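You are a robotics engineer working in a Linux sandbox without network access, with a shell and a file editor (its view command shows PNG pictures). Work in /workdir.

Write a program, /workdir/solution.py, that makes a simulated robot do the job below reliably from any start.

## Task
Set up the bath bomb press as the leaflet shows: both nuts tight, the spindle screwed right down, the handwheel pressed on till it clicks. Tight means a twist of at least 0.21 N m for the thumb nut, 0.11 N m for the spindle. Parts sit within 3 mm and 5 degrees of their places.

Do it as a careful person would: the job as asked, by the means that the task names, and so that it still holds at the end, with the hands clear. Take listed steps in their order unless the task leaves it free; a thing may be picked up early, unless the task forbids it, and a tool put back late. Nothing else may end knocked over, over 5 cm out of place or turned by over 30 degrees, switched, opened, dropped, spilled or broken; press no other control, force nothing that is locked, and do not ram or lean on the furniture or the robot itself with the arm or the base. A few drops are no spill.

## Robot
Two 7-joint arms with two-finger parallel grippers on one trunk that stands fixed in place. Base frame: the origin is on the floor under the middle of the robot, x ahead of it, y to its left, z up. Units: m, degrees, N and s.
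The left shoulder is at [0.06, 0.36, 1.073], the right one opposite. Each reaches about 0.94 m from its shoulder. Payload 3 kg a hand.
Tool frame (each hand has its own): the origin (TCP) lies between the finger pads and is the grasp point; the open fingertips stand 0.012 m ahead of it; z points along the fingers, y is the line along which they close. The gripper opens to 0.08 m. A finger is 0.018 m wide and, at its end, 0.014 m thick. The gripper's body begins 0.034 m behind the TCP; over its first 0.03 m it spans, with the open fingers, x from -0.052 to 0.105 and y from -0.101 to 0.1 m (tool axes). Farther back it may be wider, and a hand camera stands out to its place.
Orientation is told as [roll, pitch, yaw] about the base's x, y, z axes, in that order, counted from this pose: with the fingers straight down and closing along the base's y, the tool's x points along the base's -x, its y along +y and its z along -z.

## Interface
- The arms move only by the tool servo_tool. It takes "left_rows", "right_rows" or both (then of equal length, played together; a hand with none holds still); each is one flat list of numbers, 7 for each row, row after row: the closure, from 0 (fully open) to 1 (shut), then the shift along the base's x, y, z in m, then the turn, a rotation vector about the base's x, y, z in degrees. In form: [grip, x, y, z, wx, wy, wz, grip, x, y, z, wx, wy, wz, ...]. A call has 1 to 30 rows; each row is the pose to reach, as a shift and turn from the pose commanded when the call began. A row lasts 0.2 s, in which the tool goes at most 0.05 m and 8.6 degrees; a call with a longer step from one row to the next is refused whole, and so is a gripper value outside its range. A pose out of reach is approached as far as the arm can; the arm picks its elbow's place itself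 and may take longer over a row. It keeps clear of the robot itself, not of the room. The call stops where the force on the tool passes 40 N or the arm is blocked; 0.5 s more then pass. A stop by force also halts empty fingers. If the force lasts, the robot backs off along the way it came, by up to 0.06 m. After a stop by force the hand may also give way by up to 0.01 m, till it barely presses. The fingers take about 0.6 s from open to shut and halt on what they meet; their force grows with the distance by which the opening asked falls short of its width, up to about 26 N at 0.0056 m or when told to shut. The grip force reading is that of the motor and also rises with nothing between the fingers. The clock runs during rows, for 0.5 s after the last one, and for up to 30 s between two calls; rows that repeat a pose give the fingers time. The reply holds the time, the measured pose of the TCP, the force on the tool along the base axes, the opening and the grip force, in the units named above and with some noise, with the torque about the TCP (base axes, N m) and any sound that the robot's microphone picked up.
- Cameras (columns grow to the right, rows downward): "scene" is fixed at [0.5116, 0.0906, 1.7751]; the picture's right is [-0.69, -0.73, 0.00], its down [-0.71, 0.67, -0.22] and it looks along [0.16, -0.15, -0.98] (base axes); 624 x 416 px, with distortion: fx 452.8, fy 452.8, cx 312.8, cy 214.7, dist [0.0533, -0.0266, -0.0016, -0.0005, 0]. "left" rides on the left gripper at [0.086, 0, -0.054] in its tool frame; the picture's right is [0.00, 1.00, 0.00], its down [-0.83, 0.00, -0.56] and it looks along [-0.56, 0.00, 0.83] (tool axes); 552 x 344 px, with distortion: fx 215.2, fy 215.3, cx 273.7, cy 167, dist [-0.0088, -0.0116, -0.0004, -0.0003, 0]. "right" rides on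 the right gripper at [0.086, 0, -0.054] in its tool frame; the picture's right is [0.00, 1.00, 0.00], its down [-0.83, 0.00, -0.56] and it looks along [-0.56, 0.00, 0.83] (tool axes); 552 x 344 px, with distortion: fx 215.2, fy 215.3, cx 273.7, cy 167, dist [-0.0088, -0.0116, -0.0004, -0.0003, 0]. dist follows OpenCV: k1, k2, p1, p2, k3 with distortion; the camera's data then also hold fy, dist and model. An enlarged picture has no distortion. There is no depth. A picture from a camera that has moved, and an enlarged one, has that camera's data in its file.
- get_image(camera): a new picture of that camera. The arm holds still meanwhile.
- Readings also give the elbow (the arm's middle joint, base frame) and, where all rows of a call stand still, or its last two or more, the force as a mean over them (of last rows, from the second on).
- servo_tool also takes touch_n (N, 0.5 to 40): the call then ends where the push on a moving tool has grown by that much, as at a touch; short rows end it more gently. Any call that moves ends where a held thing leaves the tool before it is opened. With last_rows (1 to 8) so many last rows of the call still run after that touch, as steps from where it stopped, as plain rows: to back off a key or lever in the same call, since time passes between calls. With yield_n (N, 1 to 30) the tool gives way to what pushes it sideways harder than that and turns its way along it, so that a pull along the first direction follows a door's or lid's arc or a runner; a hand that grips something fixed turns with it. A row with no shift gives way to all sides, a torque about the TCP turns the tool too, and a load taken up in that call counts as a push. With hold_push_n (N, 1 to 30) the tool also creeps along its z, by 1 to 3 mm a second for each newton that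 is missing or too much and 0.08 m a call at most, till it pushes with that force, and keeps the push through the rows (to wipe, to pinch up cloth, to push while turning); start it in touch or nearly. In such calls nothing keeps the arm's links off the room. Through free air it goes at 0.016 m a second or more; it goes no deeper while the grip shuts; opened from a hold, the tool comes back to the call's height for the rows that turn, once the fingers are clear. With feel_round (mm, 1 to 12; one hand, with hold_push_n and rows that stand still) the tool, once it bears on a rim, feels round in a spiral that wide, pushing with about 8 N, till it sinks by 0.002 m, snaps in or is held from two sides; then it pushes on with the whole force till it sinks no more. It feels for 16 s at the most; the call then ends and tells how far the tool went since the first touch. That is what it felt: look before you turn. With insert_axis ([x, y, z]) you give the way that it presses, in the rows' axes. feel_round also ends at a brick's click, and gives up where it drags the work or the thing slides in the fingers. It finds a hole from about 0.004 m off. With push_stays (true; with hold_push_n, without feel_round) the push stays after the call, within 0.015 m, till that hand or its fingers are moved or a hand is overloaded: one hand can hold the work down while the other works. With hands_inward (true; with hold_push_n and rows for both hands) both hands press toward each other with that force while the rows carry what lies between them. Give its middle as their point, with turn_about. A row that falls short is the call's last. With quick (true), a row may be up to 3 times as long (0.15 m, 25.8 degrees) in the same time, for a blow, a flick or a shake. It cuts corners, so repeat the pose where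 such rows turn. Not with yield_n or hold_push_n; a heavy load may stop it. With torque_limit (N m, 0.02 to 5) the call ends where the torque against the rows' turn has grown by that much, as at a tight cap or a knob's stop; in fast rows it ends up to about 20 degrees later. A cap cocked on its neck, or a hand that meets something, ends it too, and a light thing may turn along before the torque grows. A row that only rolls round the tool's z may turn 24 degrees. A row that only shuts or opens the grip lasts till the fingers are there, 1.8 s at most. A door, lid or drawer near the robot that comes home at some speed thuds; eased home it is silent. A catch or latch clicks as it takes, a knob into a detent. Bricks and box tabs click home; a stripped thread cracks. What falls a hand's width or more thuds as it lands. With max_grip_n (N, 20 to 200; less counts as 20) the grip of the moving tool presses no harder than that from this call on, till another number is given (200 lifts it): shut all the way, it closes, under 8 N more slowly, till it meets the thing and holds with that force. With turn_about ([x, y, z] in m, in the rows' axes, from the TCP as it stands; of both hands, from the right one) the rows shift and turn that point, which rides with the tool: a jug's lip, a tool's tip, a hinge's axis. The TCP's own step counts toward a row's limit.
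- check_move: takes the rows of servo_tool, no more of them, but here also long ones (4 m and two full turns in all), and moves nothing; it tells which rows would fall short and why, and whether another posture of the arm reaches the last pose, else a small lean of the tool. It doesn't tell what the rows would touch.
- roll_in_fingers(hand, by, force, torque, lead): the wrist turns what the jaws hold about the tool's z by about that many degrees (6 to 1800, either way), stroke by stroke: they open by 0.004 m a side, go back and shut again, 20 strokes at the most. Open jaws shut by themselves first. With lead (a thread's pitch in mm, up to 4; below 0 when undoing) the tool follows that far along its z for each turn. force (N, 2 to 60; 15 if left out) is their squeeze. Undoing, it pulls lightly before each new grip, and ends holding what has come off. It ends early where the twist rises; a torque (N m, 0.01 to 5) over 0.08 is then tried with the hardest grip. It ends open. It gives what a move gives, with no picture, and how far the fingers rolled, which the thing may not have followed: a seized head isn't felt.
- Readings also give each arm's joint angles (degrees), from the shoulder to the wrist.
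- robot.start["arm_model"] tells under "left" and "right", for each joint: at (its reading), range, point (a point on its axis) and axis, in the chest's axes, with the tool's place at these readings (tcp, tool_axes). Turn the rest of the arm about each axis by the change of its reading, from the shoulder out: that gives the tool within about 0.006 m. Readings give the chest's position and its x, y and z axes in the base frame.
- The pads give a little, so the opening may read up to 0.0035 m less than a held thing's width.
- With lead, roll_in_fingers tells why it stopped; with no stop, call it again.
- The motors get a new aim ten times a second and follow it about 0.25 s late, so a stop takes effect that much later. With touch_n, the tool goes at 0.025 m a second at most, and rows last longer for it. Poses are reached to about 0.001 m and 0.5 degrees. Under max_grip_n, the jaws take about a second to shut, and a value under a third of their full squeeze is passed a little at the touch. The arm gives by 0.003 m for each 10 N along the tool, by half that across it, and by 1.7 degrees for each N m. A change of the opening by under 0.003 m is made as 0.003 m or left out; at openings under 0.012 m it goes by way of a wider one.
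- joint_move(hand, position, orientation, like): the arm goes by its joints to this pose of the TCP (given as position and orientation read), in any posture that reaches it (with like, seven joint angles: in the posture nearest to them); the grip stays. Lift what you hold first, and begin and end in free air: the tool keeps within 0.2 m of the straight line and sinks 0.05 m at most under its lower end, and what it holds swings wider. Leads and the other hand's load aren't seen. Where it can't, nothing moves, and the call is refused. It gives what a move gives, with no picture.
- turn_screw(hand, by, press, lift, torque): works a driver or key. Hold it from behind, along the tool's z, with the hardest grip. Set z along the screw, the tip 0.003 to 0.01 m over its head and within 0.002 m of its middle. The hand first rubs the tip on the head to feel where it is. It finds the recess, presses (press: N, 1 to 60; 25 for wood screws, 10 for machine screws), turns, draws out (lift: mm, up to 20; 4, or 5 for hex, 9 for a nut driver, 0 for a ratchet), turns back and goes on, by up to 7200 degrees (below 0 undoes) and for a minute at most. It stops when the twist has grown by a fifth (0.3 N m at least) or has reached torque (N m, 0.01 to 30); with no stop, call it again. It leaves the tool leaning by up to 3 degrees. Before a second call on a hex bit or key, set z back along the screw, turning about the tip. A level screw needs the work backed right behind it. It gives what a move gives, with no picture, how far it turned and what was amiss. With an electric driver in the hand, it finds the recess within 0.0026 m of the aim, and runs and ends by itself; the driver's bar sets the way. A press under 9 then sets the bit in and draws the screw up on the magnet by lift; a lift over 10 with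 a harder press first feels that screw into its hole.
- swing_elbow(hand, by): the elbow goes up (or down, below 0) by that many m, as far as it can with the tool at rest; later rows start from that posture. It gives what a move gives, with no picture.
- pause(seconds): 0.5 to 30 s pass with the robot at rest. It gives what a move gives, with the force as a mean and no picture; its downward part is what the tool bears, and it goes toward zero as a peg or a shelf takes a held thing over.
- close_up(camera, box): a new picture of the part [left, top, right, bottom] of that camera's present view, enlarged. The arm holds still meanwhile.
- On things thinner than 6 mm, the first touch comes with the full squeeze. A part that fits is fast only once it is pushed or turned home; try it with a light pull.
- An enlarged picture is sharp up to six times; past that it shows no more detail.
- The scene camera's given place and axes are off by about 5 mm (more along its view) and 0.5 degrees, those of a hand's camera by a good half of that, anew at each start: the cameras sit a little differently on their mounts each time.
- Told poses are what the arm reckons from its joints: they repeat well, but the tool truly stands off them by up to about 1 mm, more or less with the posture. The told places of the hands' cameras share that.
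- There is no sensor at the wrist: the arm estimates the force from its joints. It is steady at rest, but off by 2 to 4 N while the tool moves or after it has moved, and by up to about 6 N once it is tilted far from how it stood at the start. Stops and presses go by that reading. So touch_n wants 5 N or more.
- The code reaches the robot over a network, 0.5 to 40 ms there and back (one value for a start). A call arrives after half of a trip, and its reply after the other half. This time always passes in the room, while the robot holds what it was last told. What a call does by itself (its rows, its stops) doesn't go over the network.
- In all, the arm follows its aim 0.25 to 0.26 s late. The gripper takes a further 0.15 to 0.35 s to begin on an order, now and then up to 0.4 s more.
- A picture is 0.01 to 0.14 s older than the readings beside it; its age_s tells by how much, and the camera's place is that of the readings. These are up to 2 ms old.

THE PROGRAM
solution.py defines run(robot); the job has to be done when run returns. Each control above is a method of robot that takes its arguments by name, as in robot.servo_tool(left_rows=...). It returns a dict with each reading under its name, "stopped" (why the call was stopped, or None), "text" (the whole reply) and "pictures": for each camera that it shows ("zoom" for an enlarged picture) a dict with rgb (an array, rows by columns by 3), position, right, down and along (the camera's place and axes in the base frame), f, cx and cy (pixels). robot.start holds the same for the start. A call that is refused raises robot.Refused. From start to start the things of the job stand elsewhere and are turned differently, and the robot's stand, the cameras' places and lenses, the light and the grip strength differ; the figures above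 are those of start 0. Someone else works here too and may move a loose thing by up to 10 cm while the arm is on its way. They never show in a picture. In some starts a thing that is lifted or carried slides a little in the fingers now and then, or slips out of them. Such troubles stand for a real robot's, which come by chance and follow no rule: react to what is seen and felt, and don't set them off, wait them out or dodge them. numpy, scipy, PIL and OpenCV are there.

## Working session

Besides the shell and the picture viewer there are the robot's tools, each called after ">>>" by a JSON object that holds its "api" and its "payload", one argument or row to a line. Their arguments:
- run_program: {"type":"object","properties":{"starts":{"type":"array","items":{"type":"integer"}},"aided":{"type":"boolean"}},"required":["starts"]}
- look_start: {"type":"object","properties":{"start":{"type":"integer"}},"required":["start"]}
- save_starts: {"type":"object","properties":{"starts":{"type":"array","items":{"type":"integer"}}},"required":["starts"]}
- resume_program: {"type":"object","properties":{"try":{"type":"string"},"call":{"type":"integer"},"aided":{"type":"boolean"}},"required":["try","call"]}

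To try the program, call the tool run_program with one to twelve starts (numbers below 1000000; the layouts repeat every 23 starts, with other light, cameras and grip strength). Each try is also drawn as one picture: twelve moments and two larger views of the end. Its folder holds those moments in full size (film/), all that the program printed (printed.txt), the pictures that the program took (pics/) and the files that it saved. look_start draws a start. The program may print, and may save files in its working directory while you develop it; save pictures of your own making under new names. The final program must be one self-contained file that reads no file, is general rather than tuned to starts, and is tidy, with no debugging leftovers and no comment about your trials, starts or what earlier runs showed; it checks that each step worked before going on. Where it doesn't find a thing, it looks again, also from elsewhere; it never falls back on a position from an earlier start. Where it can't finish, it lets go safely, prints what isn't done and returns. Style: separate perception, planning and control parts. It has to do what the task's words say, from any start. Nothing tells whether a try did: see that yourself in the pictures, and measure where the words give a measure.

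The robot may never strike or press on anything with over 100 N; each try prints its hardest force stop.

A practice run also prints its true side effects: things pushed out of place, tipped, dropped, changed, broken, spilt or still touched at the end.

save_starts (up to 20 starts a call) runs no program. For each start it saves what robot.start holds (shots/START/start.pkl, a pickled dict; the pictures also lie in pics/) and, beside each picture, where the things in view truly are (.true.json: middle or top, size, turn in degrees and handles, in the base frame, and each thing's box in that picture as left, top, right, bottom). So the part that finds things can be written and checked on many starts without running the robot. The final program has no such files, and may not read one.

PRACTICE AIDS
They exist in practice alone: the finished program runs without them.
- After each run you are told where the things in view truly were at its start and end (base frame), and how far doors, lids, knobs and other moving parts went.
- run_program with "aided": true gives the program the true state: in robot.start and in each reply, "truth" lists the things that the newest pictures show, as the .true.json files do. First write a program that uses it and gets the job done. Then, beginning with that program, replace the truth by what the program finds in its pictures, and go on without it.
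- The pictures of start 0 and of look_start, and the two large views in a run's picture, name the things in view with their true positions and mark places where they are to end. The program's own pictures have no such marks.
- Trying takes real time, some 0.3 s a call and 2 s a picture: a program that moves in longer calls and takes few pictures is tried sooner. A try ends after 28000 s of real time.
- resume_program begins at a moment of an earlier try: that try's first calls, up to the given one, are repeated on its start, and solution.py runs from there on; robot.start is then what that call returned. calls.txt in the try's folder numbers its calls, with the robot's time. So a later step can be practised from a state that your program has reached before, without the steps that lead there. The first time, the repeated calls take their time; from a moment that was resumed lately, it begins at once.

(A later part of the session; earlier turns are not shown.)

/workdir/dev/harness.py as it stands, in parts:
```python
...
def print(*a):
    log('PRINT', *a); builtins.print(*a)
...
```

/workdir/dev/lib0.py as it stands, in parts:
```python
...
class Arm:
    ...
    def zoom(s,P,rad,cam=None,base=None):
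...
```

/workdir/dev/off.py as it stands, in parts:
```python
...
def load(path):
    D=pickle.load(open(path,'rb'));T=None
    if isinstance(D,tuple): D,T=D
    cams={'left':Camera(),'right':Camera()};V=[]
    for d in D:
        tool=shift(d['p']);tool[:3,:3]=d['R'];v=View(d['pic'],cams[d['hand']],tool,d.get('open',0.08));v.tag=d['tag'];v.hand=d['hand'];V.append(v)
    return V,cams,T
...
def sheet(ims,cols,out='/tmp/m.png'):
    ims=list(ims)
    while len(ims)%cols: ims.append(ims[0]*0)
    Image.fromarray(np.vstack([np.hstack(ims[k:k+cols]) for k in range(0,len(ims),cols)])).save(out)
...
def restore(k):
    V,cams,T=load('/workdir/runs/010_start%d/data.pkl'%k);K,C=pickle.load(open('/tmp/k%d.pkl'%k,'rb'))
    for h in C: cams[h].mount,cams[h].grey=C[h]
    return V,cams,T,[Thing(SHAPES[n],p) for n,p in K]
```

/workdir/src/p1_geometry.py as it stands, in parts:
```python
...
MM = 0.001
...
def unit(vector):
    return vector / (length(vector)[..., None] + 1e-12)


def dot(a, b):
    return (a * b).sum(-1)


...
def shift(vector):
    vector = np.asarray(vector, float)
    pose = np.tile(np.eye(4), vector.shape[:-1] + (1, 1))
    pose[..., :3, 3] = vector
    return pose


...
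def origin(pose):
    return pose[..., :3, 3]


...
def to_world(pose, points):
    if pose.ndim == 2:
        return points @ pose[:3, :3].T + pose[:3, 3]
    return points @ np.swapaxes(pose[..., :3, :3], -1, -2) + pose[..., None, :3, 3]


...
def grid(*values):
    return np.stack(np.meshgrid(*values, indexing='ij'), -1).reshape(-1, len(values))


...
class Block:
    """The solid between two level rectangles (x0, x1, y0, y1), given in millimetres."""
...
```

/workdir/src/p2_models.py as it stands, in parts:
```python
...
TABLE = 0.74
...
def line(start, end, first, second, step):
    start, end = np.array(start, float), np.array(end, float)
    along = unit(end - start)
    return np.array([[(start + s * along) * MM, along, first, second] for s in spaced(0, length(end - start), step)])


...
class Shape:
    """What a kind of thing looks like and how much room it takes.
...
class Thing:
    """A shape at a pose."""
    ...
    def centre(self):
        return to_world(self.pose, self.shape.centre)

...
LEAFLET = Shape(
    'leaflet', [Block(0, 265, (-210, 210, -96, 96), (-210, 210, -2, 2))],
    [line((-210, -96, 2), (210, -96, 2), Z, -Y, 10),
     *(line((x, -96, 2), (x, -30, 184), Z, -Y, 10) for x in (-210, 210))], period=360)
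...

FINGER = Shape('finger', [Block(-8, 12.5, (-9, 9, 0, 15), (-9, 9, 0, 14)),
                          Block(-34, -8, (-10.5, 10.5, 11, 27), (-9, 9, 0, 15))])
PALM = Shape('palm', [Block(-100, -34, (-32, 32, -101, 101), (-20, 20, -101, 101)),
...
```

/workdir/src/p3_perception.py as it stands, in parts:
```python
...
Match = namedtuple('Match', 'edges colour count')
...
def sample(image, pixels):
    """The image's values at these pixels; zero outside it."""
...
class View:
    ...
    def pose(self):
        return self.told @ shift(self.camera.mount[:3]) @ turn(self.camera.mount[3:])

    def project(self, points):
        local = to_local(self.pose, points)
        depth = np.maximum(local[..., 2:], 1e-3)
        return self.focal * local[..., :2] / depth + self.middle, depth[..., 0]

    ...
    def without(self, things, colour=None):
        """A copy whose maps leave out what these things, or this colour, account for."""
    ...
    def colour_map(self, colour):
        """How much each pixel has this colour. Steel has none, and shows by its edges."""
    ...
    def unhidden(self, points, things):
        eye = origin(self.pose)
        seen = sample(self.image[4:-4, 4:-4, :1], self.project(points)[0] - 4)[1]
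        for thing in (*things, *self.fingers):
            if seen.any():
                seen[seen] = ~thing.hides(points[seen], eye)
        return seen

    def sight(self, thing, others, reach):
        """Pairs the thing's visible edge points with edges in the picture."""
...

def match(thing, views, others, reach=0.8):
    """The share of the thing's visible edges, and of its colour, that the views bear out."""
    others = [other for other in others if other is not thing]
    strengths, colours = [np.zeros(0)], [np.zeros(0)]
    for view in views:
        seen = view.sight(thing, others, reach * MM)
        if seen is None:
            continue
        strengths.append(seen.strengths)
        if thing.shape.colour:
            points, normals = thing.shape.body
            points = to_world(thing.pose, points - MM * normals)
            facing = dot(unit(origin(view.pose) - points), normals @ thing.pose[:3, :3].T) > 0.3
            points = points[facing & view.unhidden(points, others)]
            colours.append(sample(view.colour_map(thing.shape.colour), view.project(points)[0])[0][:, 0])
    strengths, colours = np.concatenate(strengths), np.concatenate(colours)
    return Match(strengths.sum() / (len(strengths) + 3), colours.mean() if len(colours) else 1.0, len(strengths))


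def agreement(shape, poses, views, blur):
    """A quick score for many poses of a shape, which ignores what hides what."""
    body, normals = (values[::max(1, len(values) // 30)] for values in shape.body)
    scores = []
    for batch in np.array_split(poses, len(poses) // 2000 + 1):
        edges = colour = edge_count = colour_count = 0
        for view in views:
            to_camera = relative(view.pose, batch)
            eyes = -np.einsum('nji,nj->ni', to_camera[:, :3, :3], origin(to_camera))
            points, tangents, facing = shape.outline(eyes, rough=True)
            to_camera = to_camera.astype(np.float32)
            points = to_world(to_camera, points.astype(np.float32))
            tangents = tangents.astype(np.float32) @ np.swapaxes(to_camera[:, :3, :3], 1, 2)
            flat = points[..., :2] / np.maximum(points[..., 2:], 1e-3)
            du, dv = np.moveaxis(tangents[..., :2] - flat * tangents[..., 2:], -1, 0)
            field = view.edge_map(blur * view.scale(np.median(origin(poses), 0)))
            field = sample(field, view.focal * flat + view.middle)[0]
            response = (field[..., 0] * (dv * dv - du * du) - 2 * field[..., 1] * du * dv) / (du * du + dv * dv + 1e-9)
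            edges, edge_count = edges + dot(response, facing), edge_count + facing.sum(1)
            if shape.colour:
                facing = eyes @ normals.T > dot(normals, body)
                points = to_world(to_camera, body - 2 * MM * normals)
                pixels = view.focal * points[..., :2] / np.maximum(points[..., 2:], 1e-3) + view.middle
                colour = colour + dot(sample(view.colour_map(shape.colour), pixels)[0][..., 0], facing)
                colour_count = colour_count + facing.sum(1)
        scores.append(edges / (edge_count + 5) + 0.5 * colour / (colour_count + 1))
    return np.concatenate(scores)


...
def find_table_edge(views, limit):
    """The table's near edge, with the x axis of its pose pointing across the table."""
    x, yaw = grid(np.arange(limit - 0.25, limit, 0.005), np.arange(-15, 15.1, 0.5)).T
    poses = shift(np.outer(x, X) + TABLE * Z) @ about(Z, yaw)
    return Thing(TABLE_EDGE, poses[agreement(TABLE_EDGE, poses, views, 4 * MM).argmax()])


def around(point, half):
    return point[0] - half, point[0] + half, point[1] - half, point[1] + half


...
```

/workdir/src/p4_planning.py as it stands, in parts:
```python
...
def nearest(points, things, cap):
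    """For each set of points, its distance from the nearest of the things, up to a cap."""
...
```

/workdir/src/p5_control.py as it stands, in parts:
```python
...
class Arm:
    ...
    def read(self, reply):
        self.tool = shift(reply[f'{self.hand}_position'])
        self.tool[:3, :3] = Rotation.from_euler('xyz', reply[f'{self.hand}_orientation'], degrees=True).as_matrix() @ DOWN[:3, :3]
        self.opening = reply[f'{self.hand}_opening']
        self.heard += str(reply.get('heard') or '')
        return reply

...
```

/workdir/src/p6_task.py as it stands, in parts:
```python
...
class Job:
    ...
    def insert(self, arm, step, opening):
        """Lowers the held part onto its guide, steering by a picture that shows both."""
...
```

>>> {"api": "run_program", "payload": {
  "starts": [0,2],
  "aided": true
}}

```text
start 0: the program ran to its end; ended at 469 s after 280 calls; force stops 2, the hardest at 40 N; side effects: none; picture: runs/023_start0/film.png
truly, at the start (base frame, m): press stand middle [0.711, -0.065, 0.822], turned -177.0 degrees; pink mold cup middle [0.589, 0.139, 0.756], turned -39.0 degrees; mold sleeve middle [0.761, 0.291, 0.779], turned -10.0 degrees; purple plunger middle [0.795, 0.118, 0.787], turned 138.0 degrees; crossbar middle [0.758, -0.325, 0.768], turned -90.0 degrees; thumb nut middle [0.675, -0.245, 0.757], turned 42.0 degrees; thumb nut middle [0.705, -0.322, 0.757], turned -19.0 degrees; spindle middle [0.869, -0.299, 0.764], turned 73.0 degrees; black handwheel middle [0.826, -0.43, 0.763], turned -16.0 degrees; parts board middle [0.733, 0.211, 0.745], turned -85.0 degrees; parts board middle [0.758, -0.325, 0.765], turned -90.0 degrees
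truly, at the end (base frame, m): press stand middle [0.701, -0.072, 0.822], turned -177.0 degrees; pink mold cup middle [0.701, -0.071, 0.77], turned -59.0 degrees; mold sleeve middle [0.761, 0.291, 0.779], turned -10.0 degrees; purple plunger middle [0.795, 0.118, 0.787], turned 138.0 degrees; crossbar middle [0.758, -0.325, 0.768], turned -90.0 degrees; thumb nut middle [0.675, -0.245, 0.757], turned 42.0 degrees; thumb nut middle [0.705, -0.322, 0.757], turned -19.0 degrees; spindle middle [0.869, -0.299, 0.764], turned 73.0 degrees; black handwheel middle [0.826, -0.43, 0.763], turned -16.0 degrees
Trouble: the cup is not on its guide.
Trouble: the right arm stopped: stopped in row 17 (right hand): the force on the tool passed its limit at 40 N (the readings are from after the stop); the commanded pose is now the measured one.
Trouble: the right arm stopped: stopped in row 16 (right hand): the force on the tool passed its limit at 40 N (the readings are from after the stop); the commanded pose is now the measured one.
Not done: cup in the ring, sleeve over the cup, plunger in the sleeve, crossbar on the posts.

start 2: the program ran to its end; ended at 692 s after 410 calls; force stops 2, the hardest at 50 N; side effects: none; picture: runs/023_start2/film.png
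truly, at the start (base frame, m): press stand middle [0.692, 0.008, 0.822], turned 58.0 degrees; pink mold cup middle [0.609, 0.188, 0.761], turned -110.0 degrees; mold sleeve middle [0.748, 0.439, 0.775], turned 63.0 degrees; purple plunger middle [0.809, 0.227, 0.787], turned -83.0 degrees; crossbar middle [0.747, -0.278, 0.768], turned -96.0 degrees; thumb nut middle [0.793, -0.271, 0.757], turned -12.0 degrees; thumb nut middle [0.675, -0.287, 0.757], turned 144.0 degrees; spindle middle [0.877, -0.26, 0.755], turned 87.0 degrees; black handwheel middle [0.814, -0.398, 0.763], turned -25.0 degrees; parts board middle [0.74, 0.303, 0.745], turned -83.0 degrees; parts board middle [0.747, -0.278, 0.765], turned -96.0 degrees
truly, at the end (base frame, m): press stand middle [0.667, 0.003, 0.822], turned 57.0 degrees; pink mold cup middle [0.666, 0.003, 0.77], turned -104.0 degrees; mold sleeve middle [0.666, 0.002, 0.789], turned 57.0 degrees; purple plunger middle [0.666, 0.002, 0.823], turned -135.0 degrees; crossbar middle [0.747, -0.278, 0.768], turned -96.0 degrees; thumb nut middle [0.793, -0.271, 0.757], turned -12.0 degrees; thumb nut middle [0.675, -0.287, 0.757], turned 144.0 degrees; spindle middle [0.877, -0.26, 0.755], turned 87.0 degrees; black handwheel middle [0.814, -0.398, 0.763], turned -25.0 degrees
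Trouble: the cup is not on its guide.
Trouble: the plunger is not on its guide.
Trouble: the right arm stopped: stopped in row 12 (right hand): the force on the tool passed its limit at 50 N (the readings are from after the stop); the commanded pose is now the measured one.
Trouble: the right arm stopped: stopped in row 12 (right hand): the force on the tool passed its limit at 47 N (the readings are from after the stop); the commanded pose is now the measured one.
Not done: plunger in the sleeve, crossbar on the posts.
```

```bash
cd /workdir && ./last 170 2 | tail -n +18; ./last 170 1 | tail -n +18
```

```text
   93/  78 #58    find  spindle [ 0.8718 -0.2999  0.7619] t92 ERR [ 2.8 -0.9 -2.1] t90 e0.57 c1.00 n342 o16
   93/  78 #58 DONE s
   93/  78 #58   stand_slide [-0.015 -0.01   0.   ]
  116/  91 #63    refit True stand [ 0.7119 -0.0659  0.822 ] t0 ERR [ 0.9 -0.9  0. ] t0 e0.75 c0.75 n221 o17
  135/ 106 #76    refit True stand [ 0.7003 -0.0727  0.8218] t0 ERR [-0.7 -0.7 -0.2] t0 e0.77 c0.78 n876 o18
  135/ 106 #76   stand_slide [-0.005  0.     0.   ]
  135/ 106 #76 DONE 0
  149/ 115 #84    find  cup [0.589  0.1394 0.7555] t1 ERR [-0.   0.4 -0.5] t0 e0.80 c0.69 n346 o19
  149/ 116 #84   plan cup right cost 0.2 lean 1 w51/61 final True
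  163/ 124 #90    refine in pick cup [0.589  0.1393 0.7555] t1 ERR [ 0.   0.3 -0.5] t0 by [ 0.1 -0.1 -0. ] e0.86 c0.93 n172 o20 
  167/ 127 #92     take p [0.5889 0.1396 0.7678] lean 0.2 open 0.0496 bottom -0.0
  169/ 130 #94    gauge cup [0.5889 0.1406 0.8044] t1 ERR [ 0.9  0.6 -1.6] t0 e0.71 c0.79 n168 slid [-1.7  0.7  1.3] [ 0.5 -0.3  0. ] o21
  174/ 136 #97    gauge cup [ 0.7    -0.0734  0.792 ] t0 ERR [ 1.  -0.4 -1. ] t1 e0.78 c0.32 n163 slid [ 0.7  0.4 -0.6] [-0.   0.3  0. ] o22
  174/ 137 #97    refine in insert stand [ 0.7005 -0.0717  0.822 ] t0 ERR [-0.5  0.3 -0. ] t0 by [0.2 1.  0.1] e0.81 c0.73 n143 o23 
  178/ 141 #101     creep touched False p [ 0.7016 -0.0723  0.782 ] lean 0.6 open 0.0496 bottom 13.5 short [-0.9 -0.6 -2.5]
  187/ 148 #108    refit False cup [ 0.7014 -0.0711  0.769 ] t0 ERR [ 0.4 -0.1 -1. ] t0 e0.77 c0.27 n303 o24
  187/ 148 #108   sits False [ 1.8947 -0.5182  0.1494]
  187/ 148 #108 PRINT Trouble: the cup is not on its guide.
  197/ 155 #116    refit True stand [ 0.7005 -0.0729  0.8219] t0 ERR [-0.5 -0.9 -0.1] t0 e0.79 c0.76 n809 o25
  204/ 161 #122    refit False cup [ 0.7014 -0.0711  0.769 ] t0 ERR [ 0.4 -0.1 -1. ] t0 e0.78 c0.26 n321 o26
  204/ 161 #122   sits False [ 1.9949 -0.5182  0.1494]
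  212/ 167 #127    find cup None e0.82 c0.18 n300 o27
  223/ 175 #135    find cup None e0.83 c0.14 n428 o28
  238/ 185 #144    find cup None e0.81 c0.07 n451 o29
  246/ 192 #151    find cup None e0.61 c0.13 n466 o30
  263/ 203 #160    find cup None e0.79 c0.12 n420 o31
  276/ 212 #168    find cup None e0.79 c0.13 n163 o32
  297/ 225 #178    find cup None  o33
  308/ 233 #187    find cup None  o34
  327/ 245 #196      . servo_tool {} stopped in row 17 (right hand): force passed its limit at 40 N (the readings are from after the stop); cp is now the measured one
  327/ 245 #196 PRINT Trouble: the right arm stopped: stopped in row 17 (right hand): the force on the tool passed its limit at 40 N (the readings are from after the stop
  339/ 253 #205    refit True stand [ 0.7005 -0.0726  0.8219] t0 ERR [-0.5 -0.6 -0.1] t0 e0.69 c0.78 n845 o35
  353/ 263 #214    find cup None e0.76 c0.08 n389 o36
  368/ 273 #223    find cup None e0.81 c0.09 n415 o37
  385/ 285 #232    find cup None e0.80 c0.12 n453 o38
  401/ 296 #241    find cup None e0.80 c0.13 n388 o39
  412/ 304 #249    find cup None e0.45 c0.05 n85 o40
  432/ 316 #260    find cup None  o41
  444/ 324 #269    find cup None  o42
  465/ 337 #278      . servo_tool {} stopped in row 16 (right hand): force passed its limit at 40 N (the readings are from after the stop); cp is now the measured one
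  465/ 337 #278 PRINT Trouble: the right arm stopped: stopped in row 16 (right hand): the force on the tool passed its limit at 40 N (the readings are from after the stop
  469/ 339 #280 PRINT Not done: cup in the ring, sleeve over the cup, plunger in the sleeve, crossbar on the posts.
   93/  81 #60    find  spindle [ 0.8773 -0.2614  0.7551] t92 ERR [ 0.3 -1.4  0.1] t94 e0.66 c1.00 n325 o16
   93/  81 #60 DONE s
   93/  81 #60   stand_slide [-0.03 -0.01  0.  ]
  114/  93 #65    refit True stand [0.6918 0.0077 0.8222] t0 ERR [-0.2 -0.3  0.2] t0 e0.79 c0.75 n207 o17
  133/ 108 #78    refit True stand [0.6662 0.0032 0.8221] t0 ERR [-0.8  0.2  0.1] t0 e0.82 c0.81 n865 o18
  133/ 108 #78   stand_slide [-0.005 -0.005  0.   ]
  133/ 108 #78 DONE 0
  143/ 115 #84    find  cup [0.6088 0.1873 0.7608] t13 ERR [-0.2 -0.7 -0.2] t13 e0.85 c0.92 n347 o19
  143/ 117 #84   plan cup right cost 0.3 lean 13 w51/61 final True
  156/ 124 #89    refine in pick cup [0.6088 0.1874 0.7609] t13 ERR [-0.2 -0.6 -0.1] t13 by [-0.   0.1  0.1] e0.79 c0.98 n172 o20 
  160/ 127 #91     take p [0.6064 0.1868 0.7731] lean 13.3 open 0.0503 bottom 5.7
  162/ 130 #93    gauge cup [0.6091 0.1872 0.8101] t14 ERR [ 1.1  0.2 -0.9] t13 e0.76 c0.83 n172 slid [-0.9 -0.4  0.7] [-0.3 -0.6  0. ] o21
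  167/ 137 #96    gauge cup [0.666  0.002  0.7908] t0 ERR [ 0.  -0.  -0.2] t0 e0.83 c0.40 n172 slid [ 0.8 -0.  -0.5] [-0.4 -0.  -0. ] o22
  167/ 137 #96    refine in insert stand [0.6666 0.0034 0.8222] t0 ERR [-0.4  0.4  0.2] t0 by [0.4 0.2 0.1] e0.79 c0.86 n138 o23 
  170/ 142 #100      . servo_tool {'touch_n': 8} stopped in row 4 (right hand): force changed by as much as was asked; cp now lies on the row's line, as far along as the 
  170/ 142 #100     creep touched True p [0.6677 0.0032 0.7861] lean 0.7 open 0.0503 bottom 17.9 short [-0.8  0.3 -6.9]
  177/ 151 #101      . servo_tool {'hold_push_n': 10, 'insert_axis': [0, 0, -1], 'feel_round': 3} the right tool went since the first touch: [-0.001, -0.0007, 0.0002] | s
  177/ 151 #101     push p [0.6663 0.0024 0.7825] lean 0.4 open 0.0503 bottom 14.3
  187/ 158 #108    refit False cup [0.6661 0.0025 0.7698] t1 ERR [ 0.1 -0.5 -0.2] t0 e0.90 c0.18 n305 o24
  187/ 158 #108   sits False [0.5859 0.3184 0.8245]
  187/ 158 #108 PRINT Trouble: the cup is not on its guide.
  198/ 166 #116    refit True stand [0.6666 0.0034 0.8221] t0 ERR [-0.4  0.4  0.1] t0 e0.80 c0.78 n760 o25
  204/ 171 #121    refit True cup [0.6659 0.0022 0.7698] t1 ERR [-0.1 -0.8 -0.2] t0 e0.85 c0.31 n320 o26
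  204/ 171 #121   sits True [1.4938 0.2701 0.6863]
  204/ 171 #121 DONE 1
  220/ 181 #129    find  sleeve [0.7486 0.4383 0.7751] t14 ERR [ 0.6 -0.7  0.1] t14 e0.83 c1.00 n393 o27
  220/ 182 #129   plan sleeve left cost 0.2 lean 14 w59/69 final True
  226/ 185 #134    refine in pick sleeve [0.7485 0.4383 0.7752] t14 ERR [ 0.5 -0.7  0.2] t14 by [-0.1 -0.   0.1] e0.87 c1.00 n197 o28 
  230/ 189 #136     take p [0.7487 0.442  0.7922] lean 13.9 open 0.0589 bottom 7.5
  232/ 191 #138    gauge sleeve [0.7482 0.4382 0.8247] t14 ERR [ 0.2 -0.8 -0.3] t14 e0.85 c1.00 n197 slid [0.  0.5 0.5] [0.1 0.3 0. ] o29
  240/ 201 #141    gauge sleeve [0.6656 0.0016 0.8293] t0 ERR [-0.4 -0.4 -0.7] t0 e0.85 c1.00 n197 slid [0.  0.1 0.1] [-0.1  0.   0. ] o30
  240/ 201 #141    refine in insert cup [0.6657 0.002  0.7698] t1 ERR [-0.3 -1.  -0.2] t0 by [-0.2 -0.2 -0. ] e0.75 c0.81 n84 o31 
  245/ 207 #145     creep touched False p [0.6657 0.001  0.8066] lean 0.3 open 0.0589 bottom 20.1 short [-0.2  0.3 -3.1]
  258/ 216 #153    refit True sleeve [0.6657 0.002  0.7888] t0 ERR [-0.3  0.  -0.2] t0 e0.87 c1.00 n398 o32
  258/ 216 #153   sits True [1.7788 0.3105 0.2782]
  258/ 216 #153 DONE 2
  268/ 224 #159    find plunger None e0.09 c0.00 n309 o33
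  281/ 233 #168    find  plunger [0.8097 0.3005 0.7869] t1 ERR [-0.3 -0.5 -0.1] t0 e0.69 c0.95 n522 o34
  289/ 240 #173    find  plunger [0.8098 0.3009 0.7872] t0 ERR [-0.2 -0.1  0.2] t0 e0.77 c0.96 n341 o35
  289/ 240 #173   plan plunger left cost 0.0 lean 0 w22/32 final True
  294/ 243 #177    refine in pick plunger [0.8099 0.3009 0.7873] t0 ERR [-0.1 -0.1  0.3] t0 by [0.1 0.  0.1] e0.73 c1.00 n168 o36 
  298/ 246 #179     take p [0.8103 0.301  0.81  ] lean 0.1 open 0.0218 bottom 11.0
  300/ 248 #181    gauge plunger [0.8101 0.301  0.8373] t0 ERR [0.1 0.  0.3] t0 e0.76 c0.89 n156 slid [-0.6  0.4  0.9] [-0.4  0.2 -0. ] o37
  308/ 255 #185     creep touched False p [0.666  0.0027 0.8915] lean 0.6 open 0.0218 bottom 91.6 short [-0.5 -0.6  0.4]
  308/ 256 #186    gauge plunger [0.6656 0.0024 0.8678] t1 ERR [-0.4 -0.6 -0.2] t1 e0.78 c0.45 n157 slid [ 0.1 -0.4  0.1] [ 0.4  0.3 -0. ] o38
  308/ 256 #186    refine in insert sleeve [0.6654 0.0021 0.7888] t0 ERR [-0.6  0.1 -0.2] t0 by [-0.3  0.   0. ] e0.81 c1.00 n132 o39 
  313/ 261 #190     creep touched False p [0.6657 0.0013 0.8462] lean 0.3 open 0.0218 bottom 46.3 short [-0.3  0.9 -3.3]
  331/ 274 #201    refit False plunger [0.6656 0.001  0.8225] t0 ERR [-0.4 -1.  -0.5] t0 e0.79 c0.00 n264 o40
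  331/ 274 #201   sits False [2.5146 0.2544 0.1625]
  331/ 274 #201 PRINT Trouble: the plunger is not on its guide.
  341/ 281 #209    refit True stand [0.666  0.0032 0.8222] t0 ERR [-1.   0.2  0.2] t0 e0.73 c0.82 n714 o41
  350/ 287 #215    refit False plunger [0.6656 0.001  0.8225] t0 ERR [-0.4 -1.  -0.5] t0 e0.79 c0.00 n264 o42
  350/ 287 #215   sits False [2.163  0.2544 0.1625]
  358/ 293 #221    find plunger None e0.75 c0.00 n264 o43
  377/ 305 #230    find plunger None e0.24 c0.10 n365 o44
  389/ 315 #238    find plunger None e0.21 c0.12 n328 o45
  408/ 327 #247    find plunger None e0.41 c0.32 n124 o46
  425/ 338 #256    find plunger None  o47
  443/ 350 #267    find plunger None  o48
  461/ 361 #278    find plunger None  o49
  480/ 373 #290    find plunger None  o50
  500/ 386 #301    find plunger None  o51
  518/ 397 #310      . servo_tool {} stopped in row 12 (right hand): force passed its limit at 50 N (the readings are from after the stop); cp is now the measured one
  518/ 397 #310 PRINT Trouble: the right arm stopped: stopped in row 12 (right hand): the force on the tool passed its limit at 50 N (the readings are from after the stop
  531/ 406 #319    refit True stand [0.6668 0.0034 0.8221] t0 ERR [-0.2  0.4  0.1] t0 e0.72 c0.79 n704 o52
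  541/ 414 #327    find plunger None e0.25 c0.16 n489 o53
  558/ 425 #336    find plunger None e0.23 c0.14 n478 o54
  570/ 433 #344    find plunger None e0.22 c0.70 n122 o55
  590/ 447 #355    find plunger None  o56
  612/ 460 #366    find plunger None  o57
  631/ 473 #377    find plunger None  o58
  650/ 484 #388    find plunger None  o59
  670/ 496 #399    find plunger None  o60
  688/ 507 #408      . servo_tool {} stopped in row 12 (right hand): force passed its limit at 47 N (the readings are from after the stop); cp is now the measured one
  688/ 507 #408 PRINT Trouble: the right arm stopped: stopped in row 12 (right hand): the force on the tool passed its limit at 47 N (the readings are from after the stop
  692/ 509 #410 PRINT Not done: plunger in the sleeve, crossbar on the posts.
```

View /workdir/runs/023_start2/film.png

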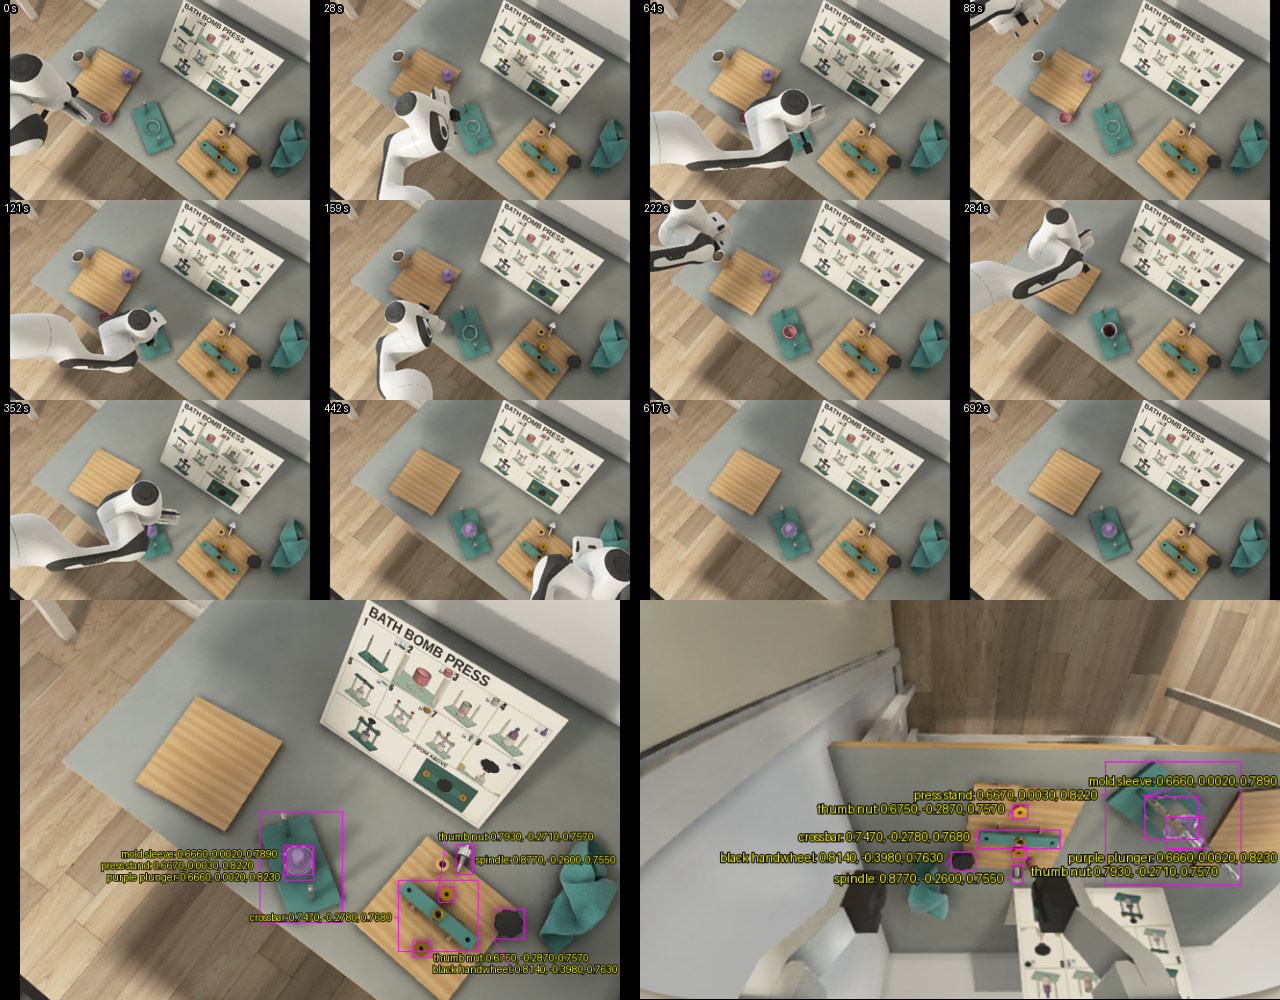

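```bash
cd /workdir && sed -n '299,313p' runs/023_start2/calls.txt; ls runs/023_start2/pics | tail -100 | grep json | tr '\n' ' '; python - <<'E'
import json,glob
for f in sorted(glob.glob('/workdir/runs/023_start2/pics/*zoom.json'))[-34:-22]:
    d=json.load(open(f)); print(f[-14:],d['position'],d['along'])
E
```

```text
299 499.1 s servo_tool
300 499.9 s swing_elbow
301 499.9 s close_up
302 503.9 s servo_tool
303 505.1 s swing_elbow
304 509.1 s servo_tool
305 509.9 s swing_elbow
306 509.9 s close_up
307 513.9 s servo_tool
308 514.7 s swing_elbow
309 514.7 s close_up
310 517.6 s servo_tool
311 518.6 s pause
312 519.6 s pause
313 520.9 s servo_tool
272_zoom.json 275_zoom.json 280_zoom.json 283_zoom.json 285_zoom.json 288_zoom.json 292_zoom.json 295_zoom.json 300_zoom.json 303_zoom.json 307_zoom.json 312_zoom.json 315_zoom.json 318_zoom.json 324_zoom.json 328_zoom.json 331_zoom.json 336_zoom.json 340_zoom.json 343_zoom.json 348_zoom.json 351_zoom.json 359_zoom.json 362_zoom.json 364_zoom.json 367_zoom.json 370_zoom.json 373_zoom.json 377_zoom.json 380_zoom.json 383_zoom.json 385_zoom.json 388_zoom.json 393_zoom.json 397_zoom.json 400_zoom.json 405_zoom.json 408_zoom.json 411_zoom.json 417_zoom.json 420_zoom.json 423_zoom.json 428_zoom.json 431_zoom.json 434_zoom.json 440_zoom.json 443_zoom.json 446_zoom.json 451_zoom.json 454_zoom.json /331_zoom.json [0.7821, -0.5456, 0.9359] [0.2072, 0.7853, -0.5834]
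/336_zoom.json [0.6602, 0.2799, 1.0293] [0.0015, 0.5578, -0.83]
/340_zoom.json [0.4392, 0.4997, 1.0282] [0.5643, -0.0019, -0.8255]
/343_zoom.json [0.7173, 0.7129, 1.0283] [-0.1453, -0.5463, -0.8248]
/348_zoom.json [0.6587, -0.2787, 1.0286] [0.0007, -0.563, -0.8265]
/351_zoom.json [0.4383, -0.4998, 1.0281] [0.564, -0.002, -0.8257]
/359_zoom.json [0.7017, -0.1273, 0.995] [-0.1487, 0.5441, -0.8258]
/362_zoom.json [0.7971, 0.0388, 0.9949] [-0.5424, -0.1449, -0.8275]
/364_zoom.json [0.8117, 0.0406, 1.0707] [-0.543, -0.1455, -0.827]
/367_zoom.json [0.8197, -0.263, 0.9357] [-0.4075, 0.7015, -0.5847]
/370_zoom.json [0.5089, -0.1564, 1.0281] [0.3965, 0.3972, -0.8277]
/373_zoom.json [0.549, 0.1925, 1.0281] [0.277, -0.491, -0.8259]
```

```bash
cd /workdir && cat dev/off.py dev/t1.py; cat > /tmp/a.py <<'E'
import sys; sys.path.insert(0,'dev')
from off import *
import pickle
d=pickle.load(open('/workdir/runs/010_start0/data.pkl','rb')); print(type(d), len(d)); 
print(d.keys() if isinstance(d,dict) else [ (type(x), list(x)[:8] if isinstance(x,dict) else None) for x in d[:2]])
E
python /tmp/a.py
```

```text
import sys,pickle,time,os
os.environ['OMP_NUM_THREADS']='1';os.environ['OPENBLAS_NUM_THREADS']='1'
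import glob
for f in sorted(glob.glob('/workdir/src/p[1-4]_*.py')): exec(compile(open(f).read(),f,'exec'))
cv2.setNumThreads(1)
from PIL import Image
np.set_printoptions(precision=4,suppress=True,linewidth=200)
def load(path):
    D=pickle.load(open(path,'rb'));T=None
    if isinstance(D,tuple): D,T=D
    cams={'left':Camera(),'right':Camera()};V=[]
    for d in D:
        tool=shift(d['p']);tool[:3,:3]=d['R'];v=View(d['pic'],cams[d['hand']],tool,d.get('open',0.08));v.tag=d['tag'];v.hand=d['hand'];V.append(v)
    return V,cams,T
def draw(view,things,scale=1):
    im=cv2.resize(view.rgb,None,fx=scale,fy=scale,interpolation=cv2.INTER_CUBIC)
    for t in things:
        s=view.sight(t,[o for o in things if o is not t],0.8*MM)
        if s is None: continue
        for u,w in zip((view.project(s.points)[0]+.5)*scale-.5,s.strengths): cv2.circle(im,tuple((u*16).round().astype(int)),12,(0,255,0) if w>.5 else (255,0,0),-1,cv2.LINE_AA,4)
    return im
def sheet(ims,cols,out='/tmp/m.png'):
    ims=list(ims)
    while len(ims)%cols: ims.append(ims[0]*0)
    Image.fromarray(np.vstack([np.hstack(ims[k:k+cols]) for k in range(0,len(ims),cols)])).save(out)
NAMES={'stand':'stand','cup':'cup','sleeve':'sleeve','plunger':'plunger','crossbar':'crossbar','thumb nut':'nut','spindle':'spindle','handwheel':'handwheel','board':'board','leaflet':'leaflet'}
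def err(thing,T):
    c=[t for t in T if t['name'].split()[-1]==NAMES[thing.shape.name]]
    t=min(c,key=lambda t:length(np.array(t['centre'])-thing.centre));d=(thing.centre-t['centre'])*1000
    if thing.shape in(BOARD,LEAFLET): return 'd%.0f y%.1f'%(length(d[:2]),(heading(axis_of(thing.pose,0))-t['yaw']+45)%90-45)
    return 'd%.1f t%.0f'%(length(d),angle_between(axis_of(thing.pose),Z)-t['tilt'])
SHAPES={s.name:s for s in list(globals().values()) if isinstance(s,Shape)}
def restore(k):
    V,cams,T=load('/workdir/runs/010_start%d/data.pkl'%k);K,C=pickle.load(open('/tmp/k%d.pkl'%k,'rb'))
    for h in C: cams[h].mount,cams[h].grey=C[h]
    return V,cams,T,[Thing(SHAPES[n],p) for n,p in K]
from off import *
import off
_bf=off.best_fit;last=[None]
def bf(*a):
    r=_bf(*a);last[0]=r;return r
off.best_fit=bf
def F(shape,views,known,T,*a):
    t0=time.time();last[0]=None;r=find(shape,views,known,*a)
    if last[0] is None: print('  ',shape.name,'nothing',end=';');return None
    th,m=last[0];print(' %s%s %s e%.2f c%.2f %.1fs'%('' if r else 'NO ',shape.name[-5:],err(th,T),m.edges,m.colour,time.time()-t0),end=';',flush=True);return r
for k in map(int,sys.argv[1:]):
    V,cams,T=load('/workdir/runs/010_start%d/data.pkl'%k);print('\n',k,end='')
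    wide=[v for v in V if v.tag=='wide']
    for h,c in cams.items(): c.balance([v for v in wide if v.hand==h])
    known=[]
    def add(t):
        if t: known.append(t)
        return t
    stand=add(F(STAND,wide,known,T));b=[add(F(BOARD,wide,known,T)) for _ in range(2)];add(F(LEAFLET,wide,known,T,(0.9,1.25,-.45,.45)))
    sv=[v for v in V if v.tag=='stand'];refine([stand],sv,known,FLAT,(6,4,3,2,1.5,1,.7,.7),cameras=list(cams.values()))
    print('\n   stand',err(stand,T),'%.2f'%match(stand,sv,known).edges,[(c.mount*[1e3,1e3,1e3,1,1,1]).round(2).tolist() for c in cams.values()])
    bv=[v for v in V if v.tag=='board'];b=[x for x in b if x]
    [fit_board(x,bv,known) for x in b];print("   boards",[err(x,T) for x in b],end="");fx=find_fixtures(b,bv);known+=fx
    if fx: print('   holder',to_local(fx[1].pose,origin(fx[0].pose))[:2],end='')
    for sh in(CUP,PLUNGER,CROSSBAR,NUT,NUT,WHEEL,SLEEVE,SPINDLE):
        h='left' if sh in(CUP,PLUNGER,SLEEVE) else 'right'
        add(F(sh,[v for v in bv if v.hand==h],known,T))
    pickle.dump(([(t.shape.name,t.pose) for t in known],{h:(c.mount,c.grey) for h,c in cams.items()}),open('/tmp/k%d.pkl'%k,'wb'))
    sheet([draw(v,known) for v in [wide[1],wide[3],sv[1],*bv]],3,'/tmp/s%d.png'%k)
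print()
<class 'tuple'> 2
[(<class 'list'>, None), (<class 'list'>, None)]
```

```bash
cd /workdir && cat > /tmp/a.py <<'E'
import sys; sys.path.insert(0,'dev')
from off import *
ims=[]
for k in range(12):
    V,cams,T=load('/workdir/runs/010_start%d/data.pkl'%k)
    row=[]
    for h,s in (('left',1),('right',-1)):
        v=max([v for v in V if v.tag=='wide' and v.hand==h],key=lambda v:s*origin(v.tool)[1])
        xs=np.arange(1.35,0.4,-0.005); ys=np.arange(1.05,0.35,-0.005) if s>0 else np.arange(-0.35,-1.05,-0.005)
        P=grid(xs,ys,[TABLE]); im=sample(v.rgb,v.project(P)[0])[0].reshape(len(xs),len(ys),3).astype(np.uint8).copy()
        for y in (0.6,0.7,0.8): im[::4,np.abs(ys-s*y).argmin()]=(255,0,0)
        for x in (1.0,1.1,1.2): im[np.abs(xs-x).argmin(),::6]=(0,0,255)
        row.append(im[:190,:140])
    im=np.hstack(row+[np.zeros((190,6,3),np.uint8)]); cv2.putText(im,str(k),(120,20),0,.6,(255,255,0),2); ims.append(im)
sheet(ims,4)
E
python /tmp/a.py
```

```text
(no output)
```

View /tmp/m.png

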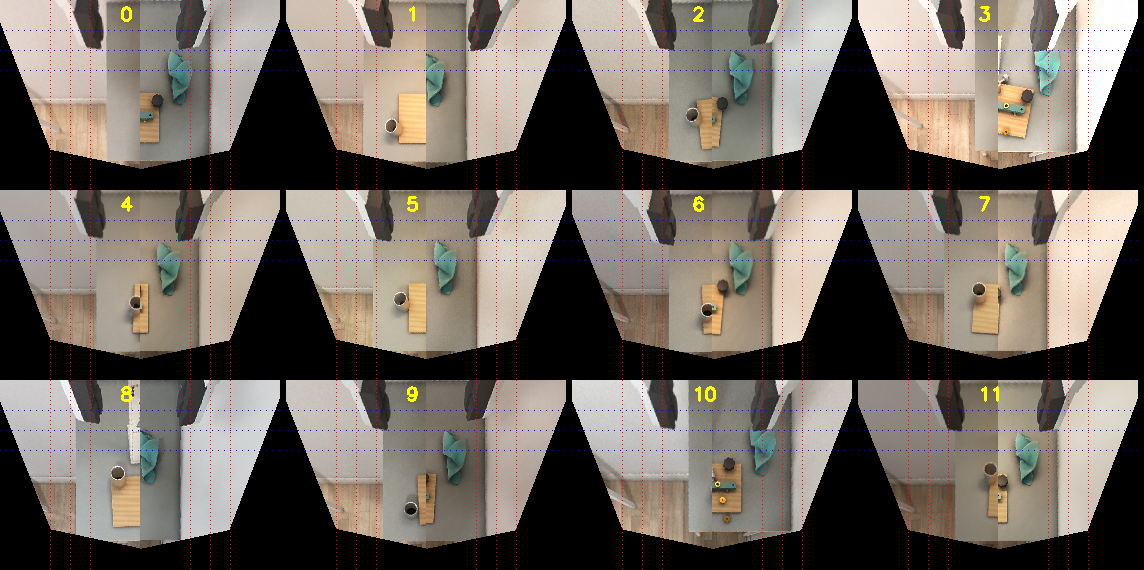

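```bash
cd /workdir && cat > dev/sub.py <<'E'
P={k:__import__('glob').glob('/workdir/src/p%d_*.py'%k)[0] for k in range(1,7)}; P['h']='/workdir/dev/harness.py'
def sub(k,a,b):
    f=P[k]; s=open(f).read(); assert s.count(a)==1,(f,a,s.count(a)); open(f,'w').write(s.replace(a,b))
def between(k,a,b,new):
    f=P[k]; s=open(f).read(); assert s.count(a)==1,(f,a,s.count(a)); i=s.index(a); j=s.index(b,i+1) if b else len(s); open(f,'w').write(s[:i]+new+s[j:])
E
python - <<'E'
import sys; sys.path.insert(0,'dev')
from sub import *
sub(2,"\nFINGER = Shape(","""WALL = Shape('wall', [Block(0, 800, (-600, 700, -100, 0))], [line((30, 0, 0), (650, 0, 0), Z, Y, 12)])

FINGER = Shape(""")
sub(3,'''def around(point, half):''','''def find_wall(views, edge):
    """The wall that the table's right end stands against; of likely lines, the nearest."""
    poses = edge.pose @ shift(np.outer(np.arange(-0.48, -0.9, -0.004), Y))
    scores = agreement(WALL, poses, views, 4 * MM)
    return Thing(WALL, poses[np.argmax(scores >= 0.7 * scores.max())])


def around(point, half):''')
between(3,'def match(thing','def agreement','''def match(thing, views, others, reach=0.8):
    """The share of the thing's visible edges, and of its colour, that the views bear out."""
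    others = [other for other in others if other is not thing]
    strengths, coloured, heeded, visible = [np.zeros(0)], 0, 0, 0
    for view in views:
        seen = view.sight(thing, others, reach * MM)
        if seen is None:
            continue
        strengths.append(seen.strengths)
        if thing.shape.colour:
            points, normals = thing.shape.body
            points = to_world(thing.pose, points - MM * normals)
            facing = dot(unit(origin(view.pose) - points), normals @ thing.pose[:3, :3].T) > 0.3
            pixels = view.project(points[facing & view.unhidden(points, others)])[0]
            coloured += sample(view.colour_map(thing.shape.colour), pixels)[0].sum() if len(pixels) else 0
            heeded += sample(view.heeded, pixels)[0].sum() if len(pixels) else 0
            visible += len(pixels)
    strengths = np.concatenate(strengths)
    colour = coloured / max(heeded, 0.35 * visible) if visible else 1.0
    return Match(strengths.sum() / (len(strengths) + 3), colour, len(strengths))


''')
E
cat > /tmp/a.py <<'E'
import sys; sys.path.insert(0,'dev')
from off import *
for k in range(12):
    V,cams,T,known=restore(k)
    wide=[v.without(known[:4]) for v in V if v.tag=='wide']
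    edge=find_table_edge(wide,0.62)
    ys=np.arange(-0.48,-0.9,-0.004); poses=edge.pose@shift(np.outer(ys,Y))
    out=[]
    for vs in (wide,[v for v in wide if v.hand=='right']):
        s=agreement(WALL,poses,vs,4*MM); pk=[i for i in range(1,len(s)-1) if s[i]>=s[i-1] and s[i]>s[i+1]]; pk=sorted(pk,key=lambda i:-s[i])[:3]
        out.append([(round(ys[i],3).item(),round(s[i].item(),2)) for i in pk])
    print(k,origin(find_wall(wide,edge).pose),out[1],'leaflet',[t.centre[1].round(3) for t in known if t.shape is LEAFLET])
E
python /tmp/a.py
```

```text
0 [ 0.55  -0.684  0.74 ] [(-0.696, 0.73), (-0.492, 0.25), (-0.604, 0.04)] leaflet [np.float64(0.044)]
1 [ 0.55  -0.532  0.74 ] [(-0.544, 0.8), (-0.664, 0.0), (-0.64, 0.0)] leaflet [np.float64(0.002)]
2 [ 0.55  -0.636  0.74 ] [(-0.644, 0.73), (-0.552, 0.05), (-0.688, 0.03)] leaflet [np.float64(-0.048)]
3 [ 0.595 -0.732  0.74 ] [(-0.74, 0.72), (-0.544, 0.23), (-0.552, 0.22)] leaflet [np.float64(-0.153)]
4 [ 0.55  -0.636  0.74 ] [(-0.644, 0.71), (-0.548, 0.05), (-0.588, 0.05)] leaflet [np.float64(-0.027)]
5 [ 0.545 -0.584  0.74 ] [(-0.596, 0.76), (-0.496, 0.06), (-0.52, 0.04)] leaflet [np.float64(-0.038)]
6 [ 0.55  -0.632  0.74 ] [(-0.644, 0.68), (-0.548, 0.06), (-0.58, 0.04)] leaflet [np.float64(-0.045)]
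7 [ 0.545 -0.584  0.74 ] [(-0.596, 0.76), (-0.5, 0.05), (-0.532, 0.04)] leaflet [np.float64(0.074)]
8 [ 0.55  -0.536  0.74 ] [(-0.548, 0.81), (-0.66, 0.0), (-0.708, 0.0)] leaflet [np.float64(0.199)]
9 [ 0.55  -0.636  0.74 ] [(-0.644, 0.73), (-0.548, 0.05), (-0.588, 0.03)] leaflet [np.float64(-0.025)]
10 [ 0.595 -0.732  0.74 ] [(-0.74, 0.71), (-0.544, 0.2), (-0.66, 0.04)] leaflet [np.float64(-0.125)]
11 [ 0.545 -0.636  0.74 ] [(-0.644, 0.71), (-0.548, 0.05), (-0.584, 0.05)] leaflet [np.float64(0.046)]
```

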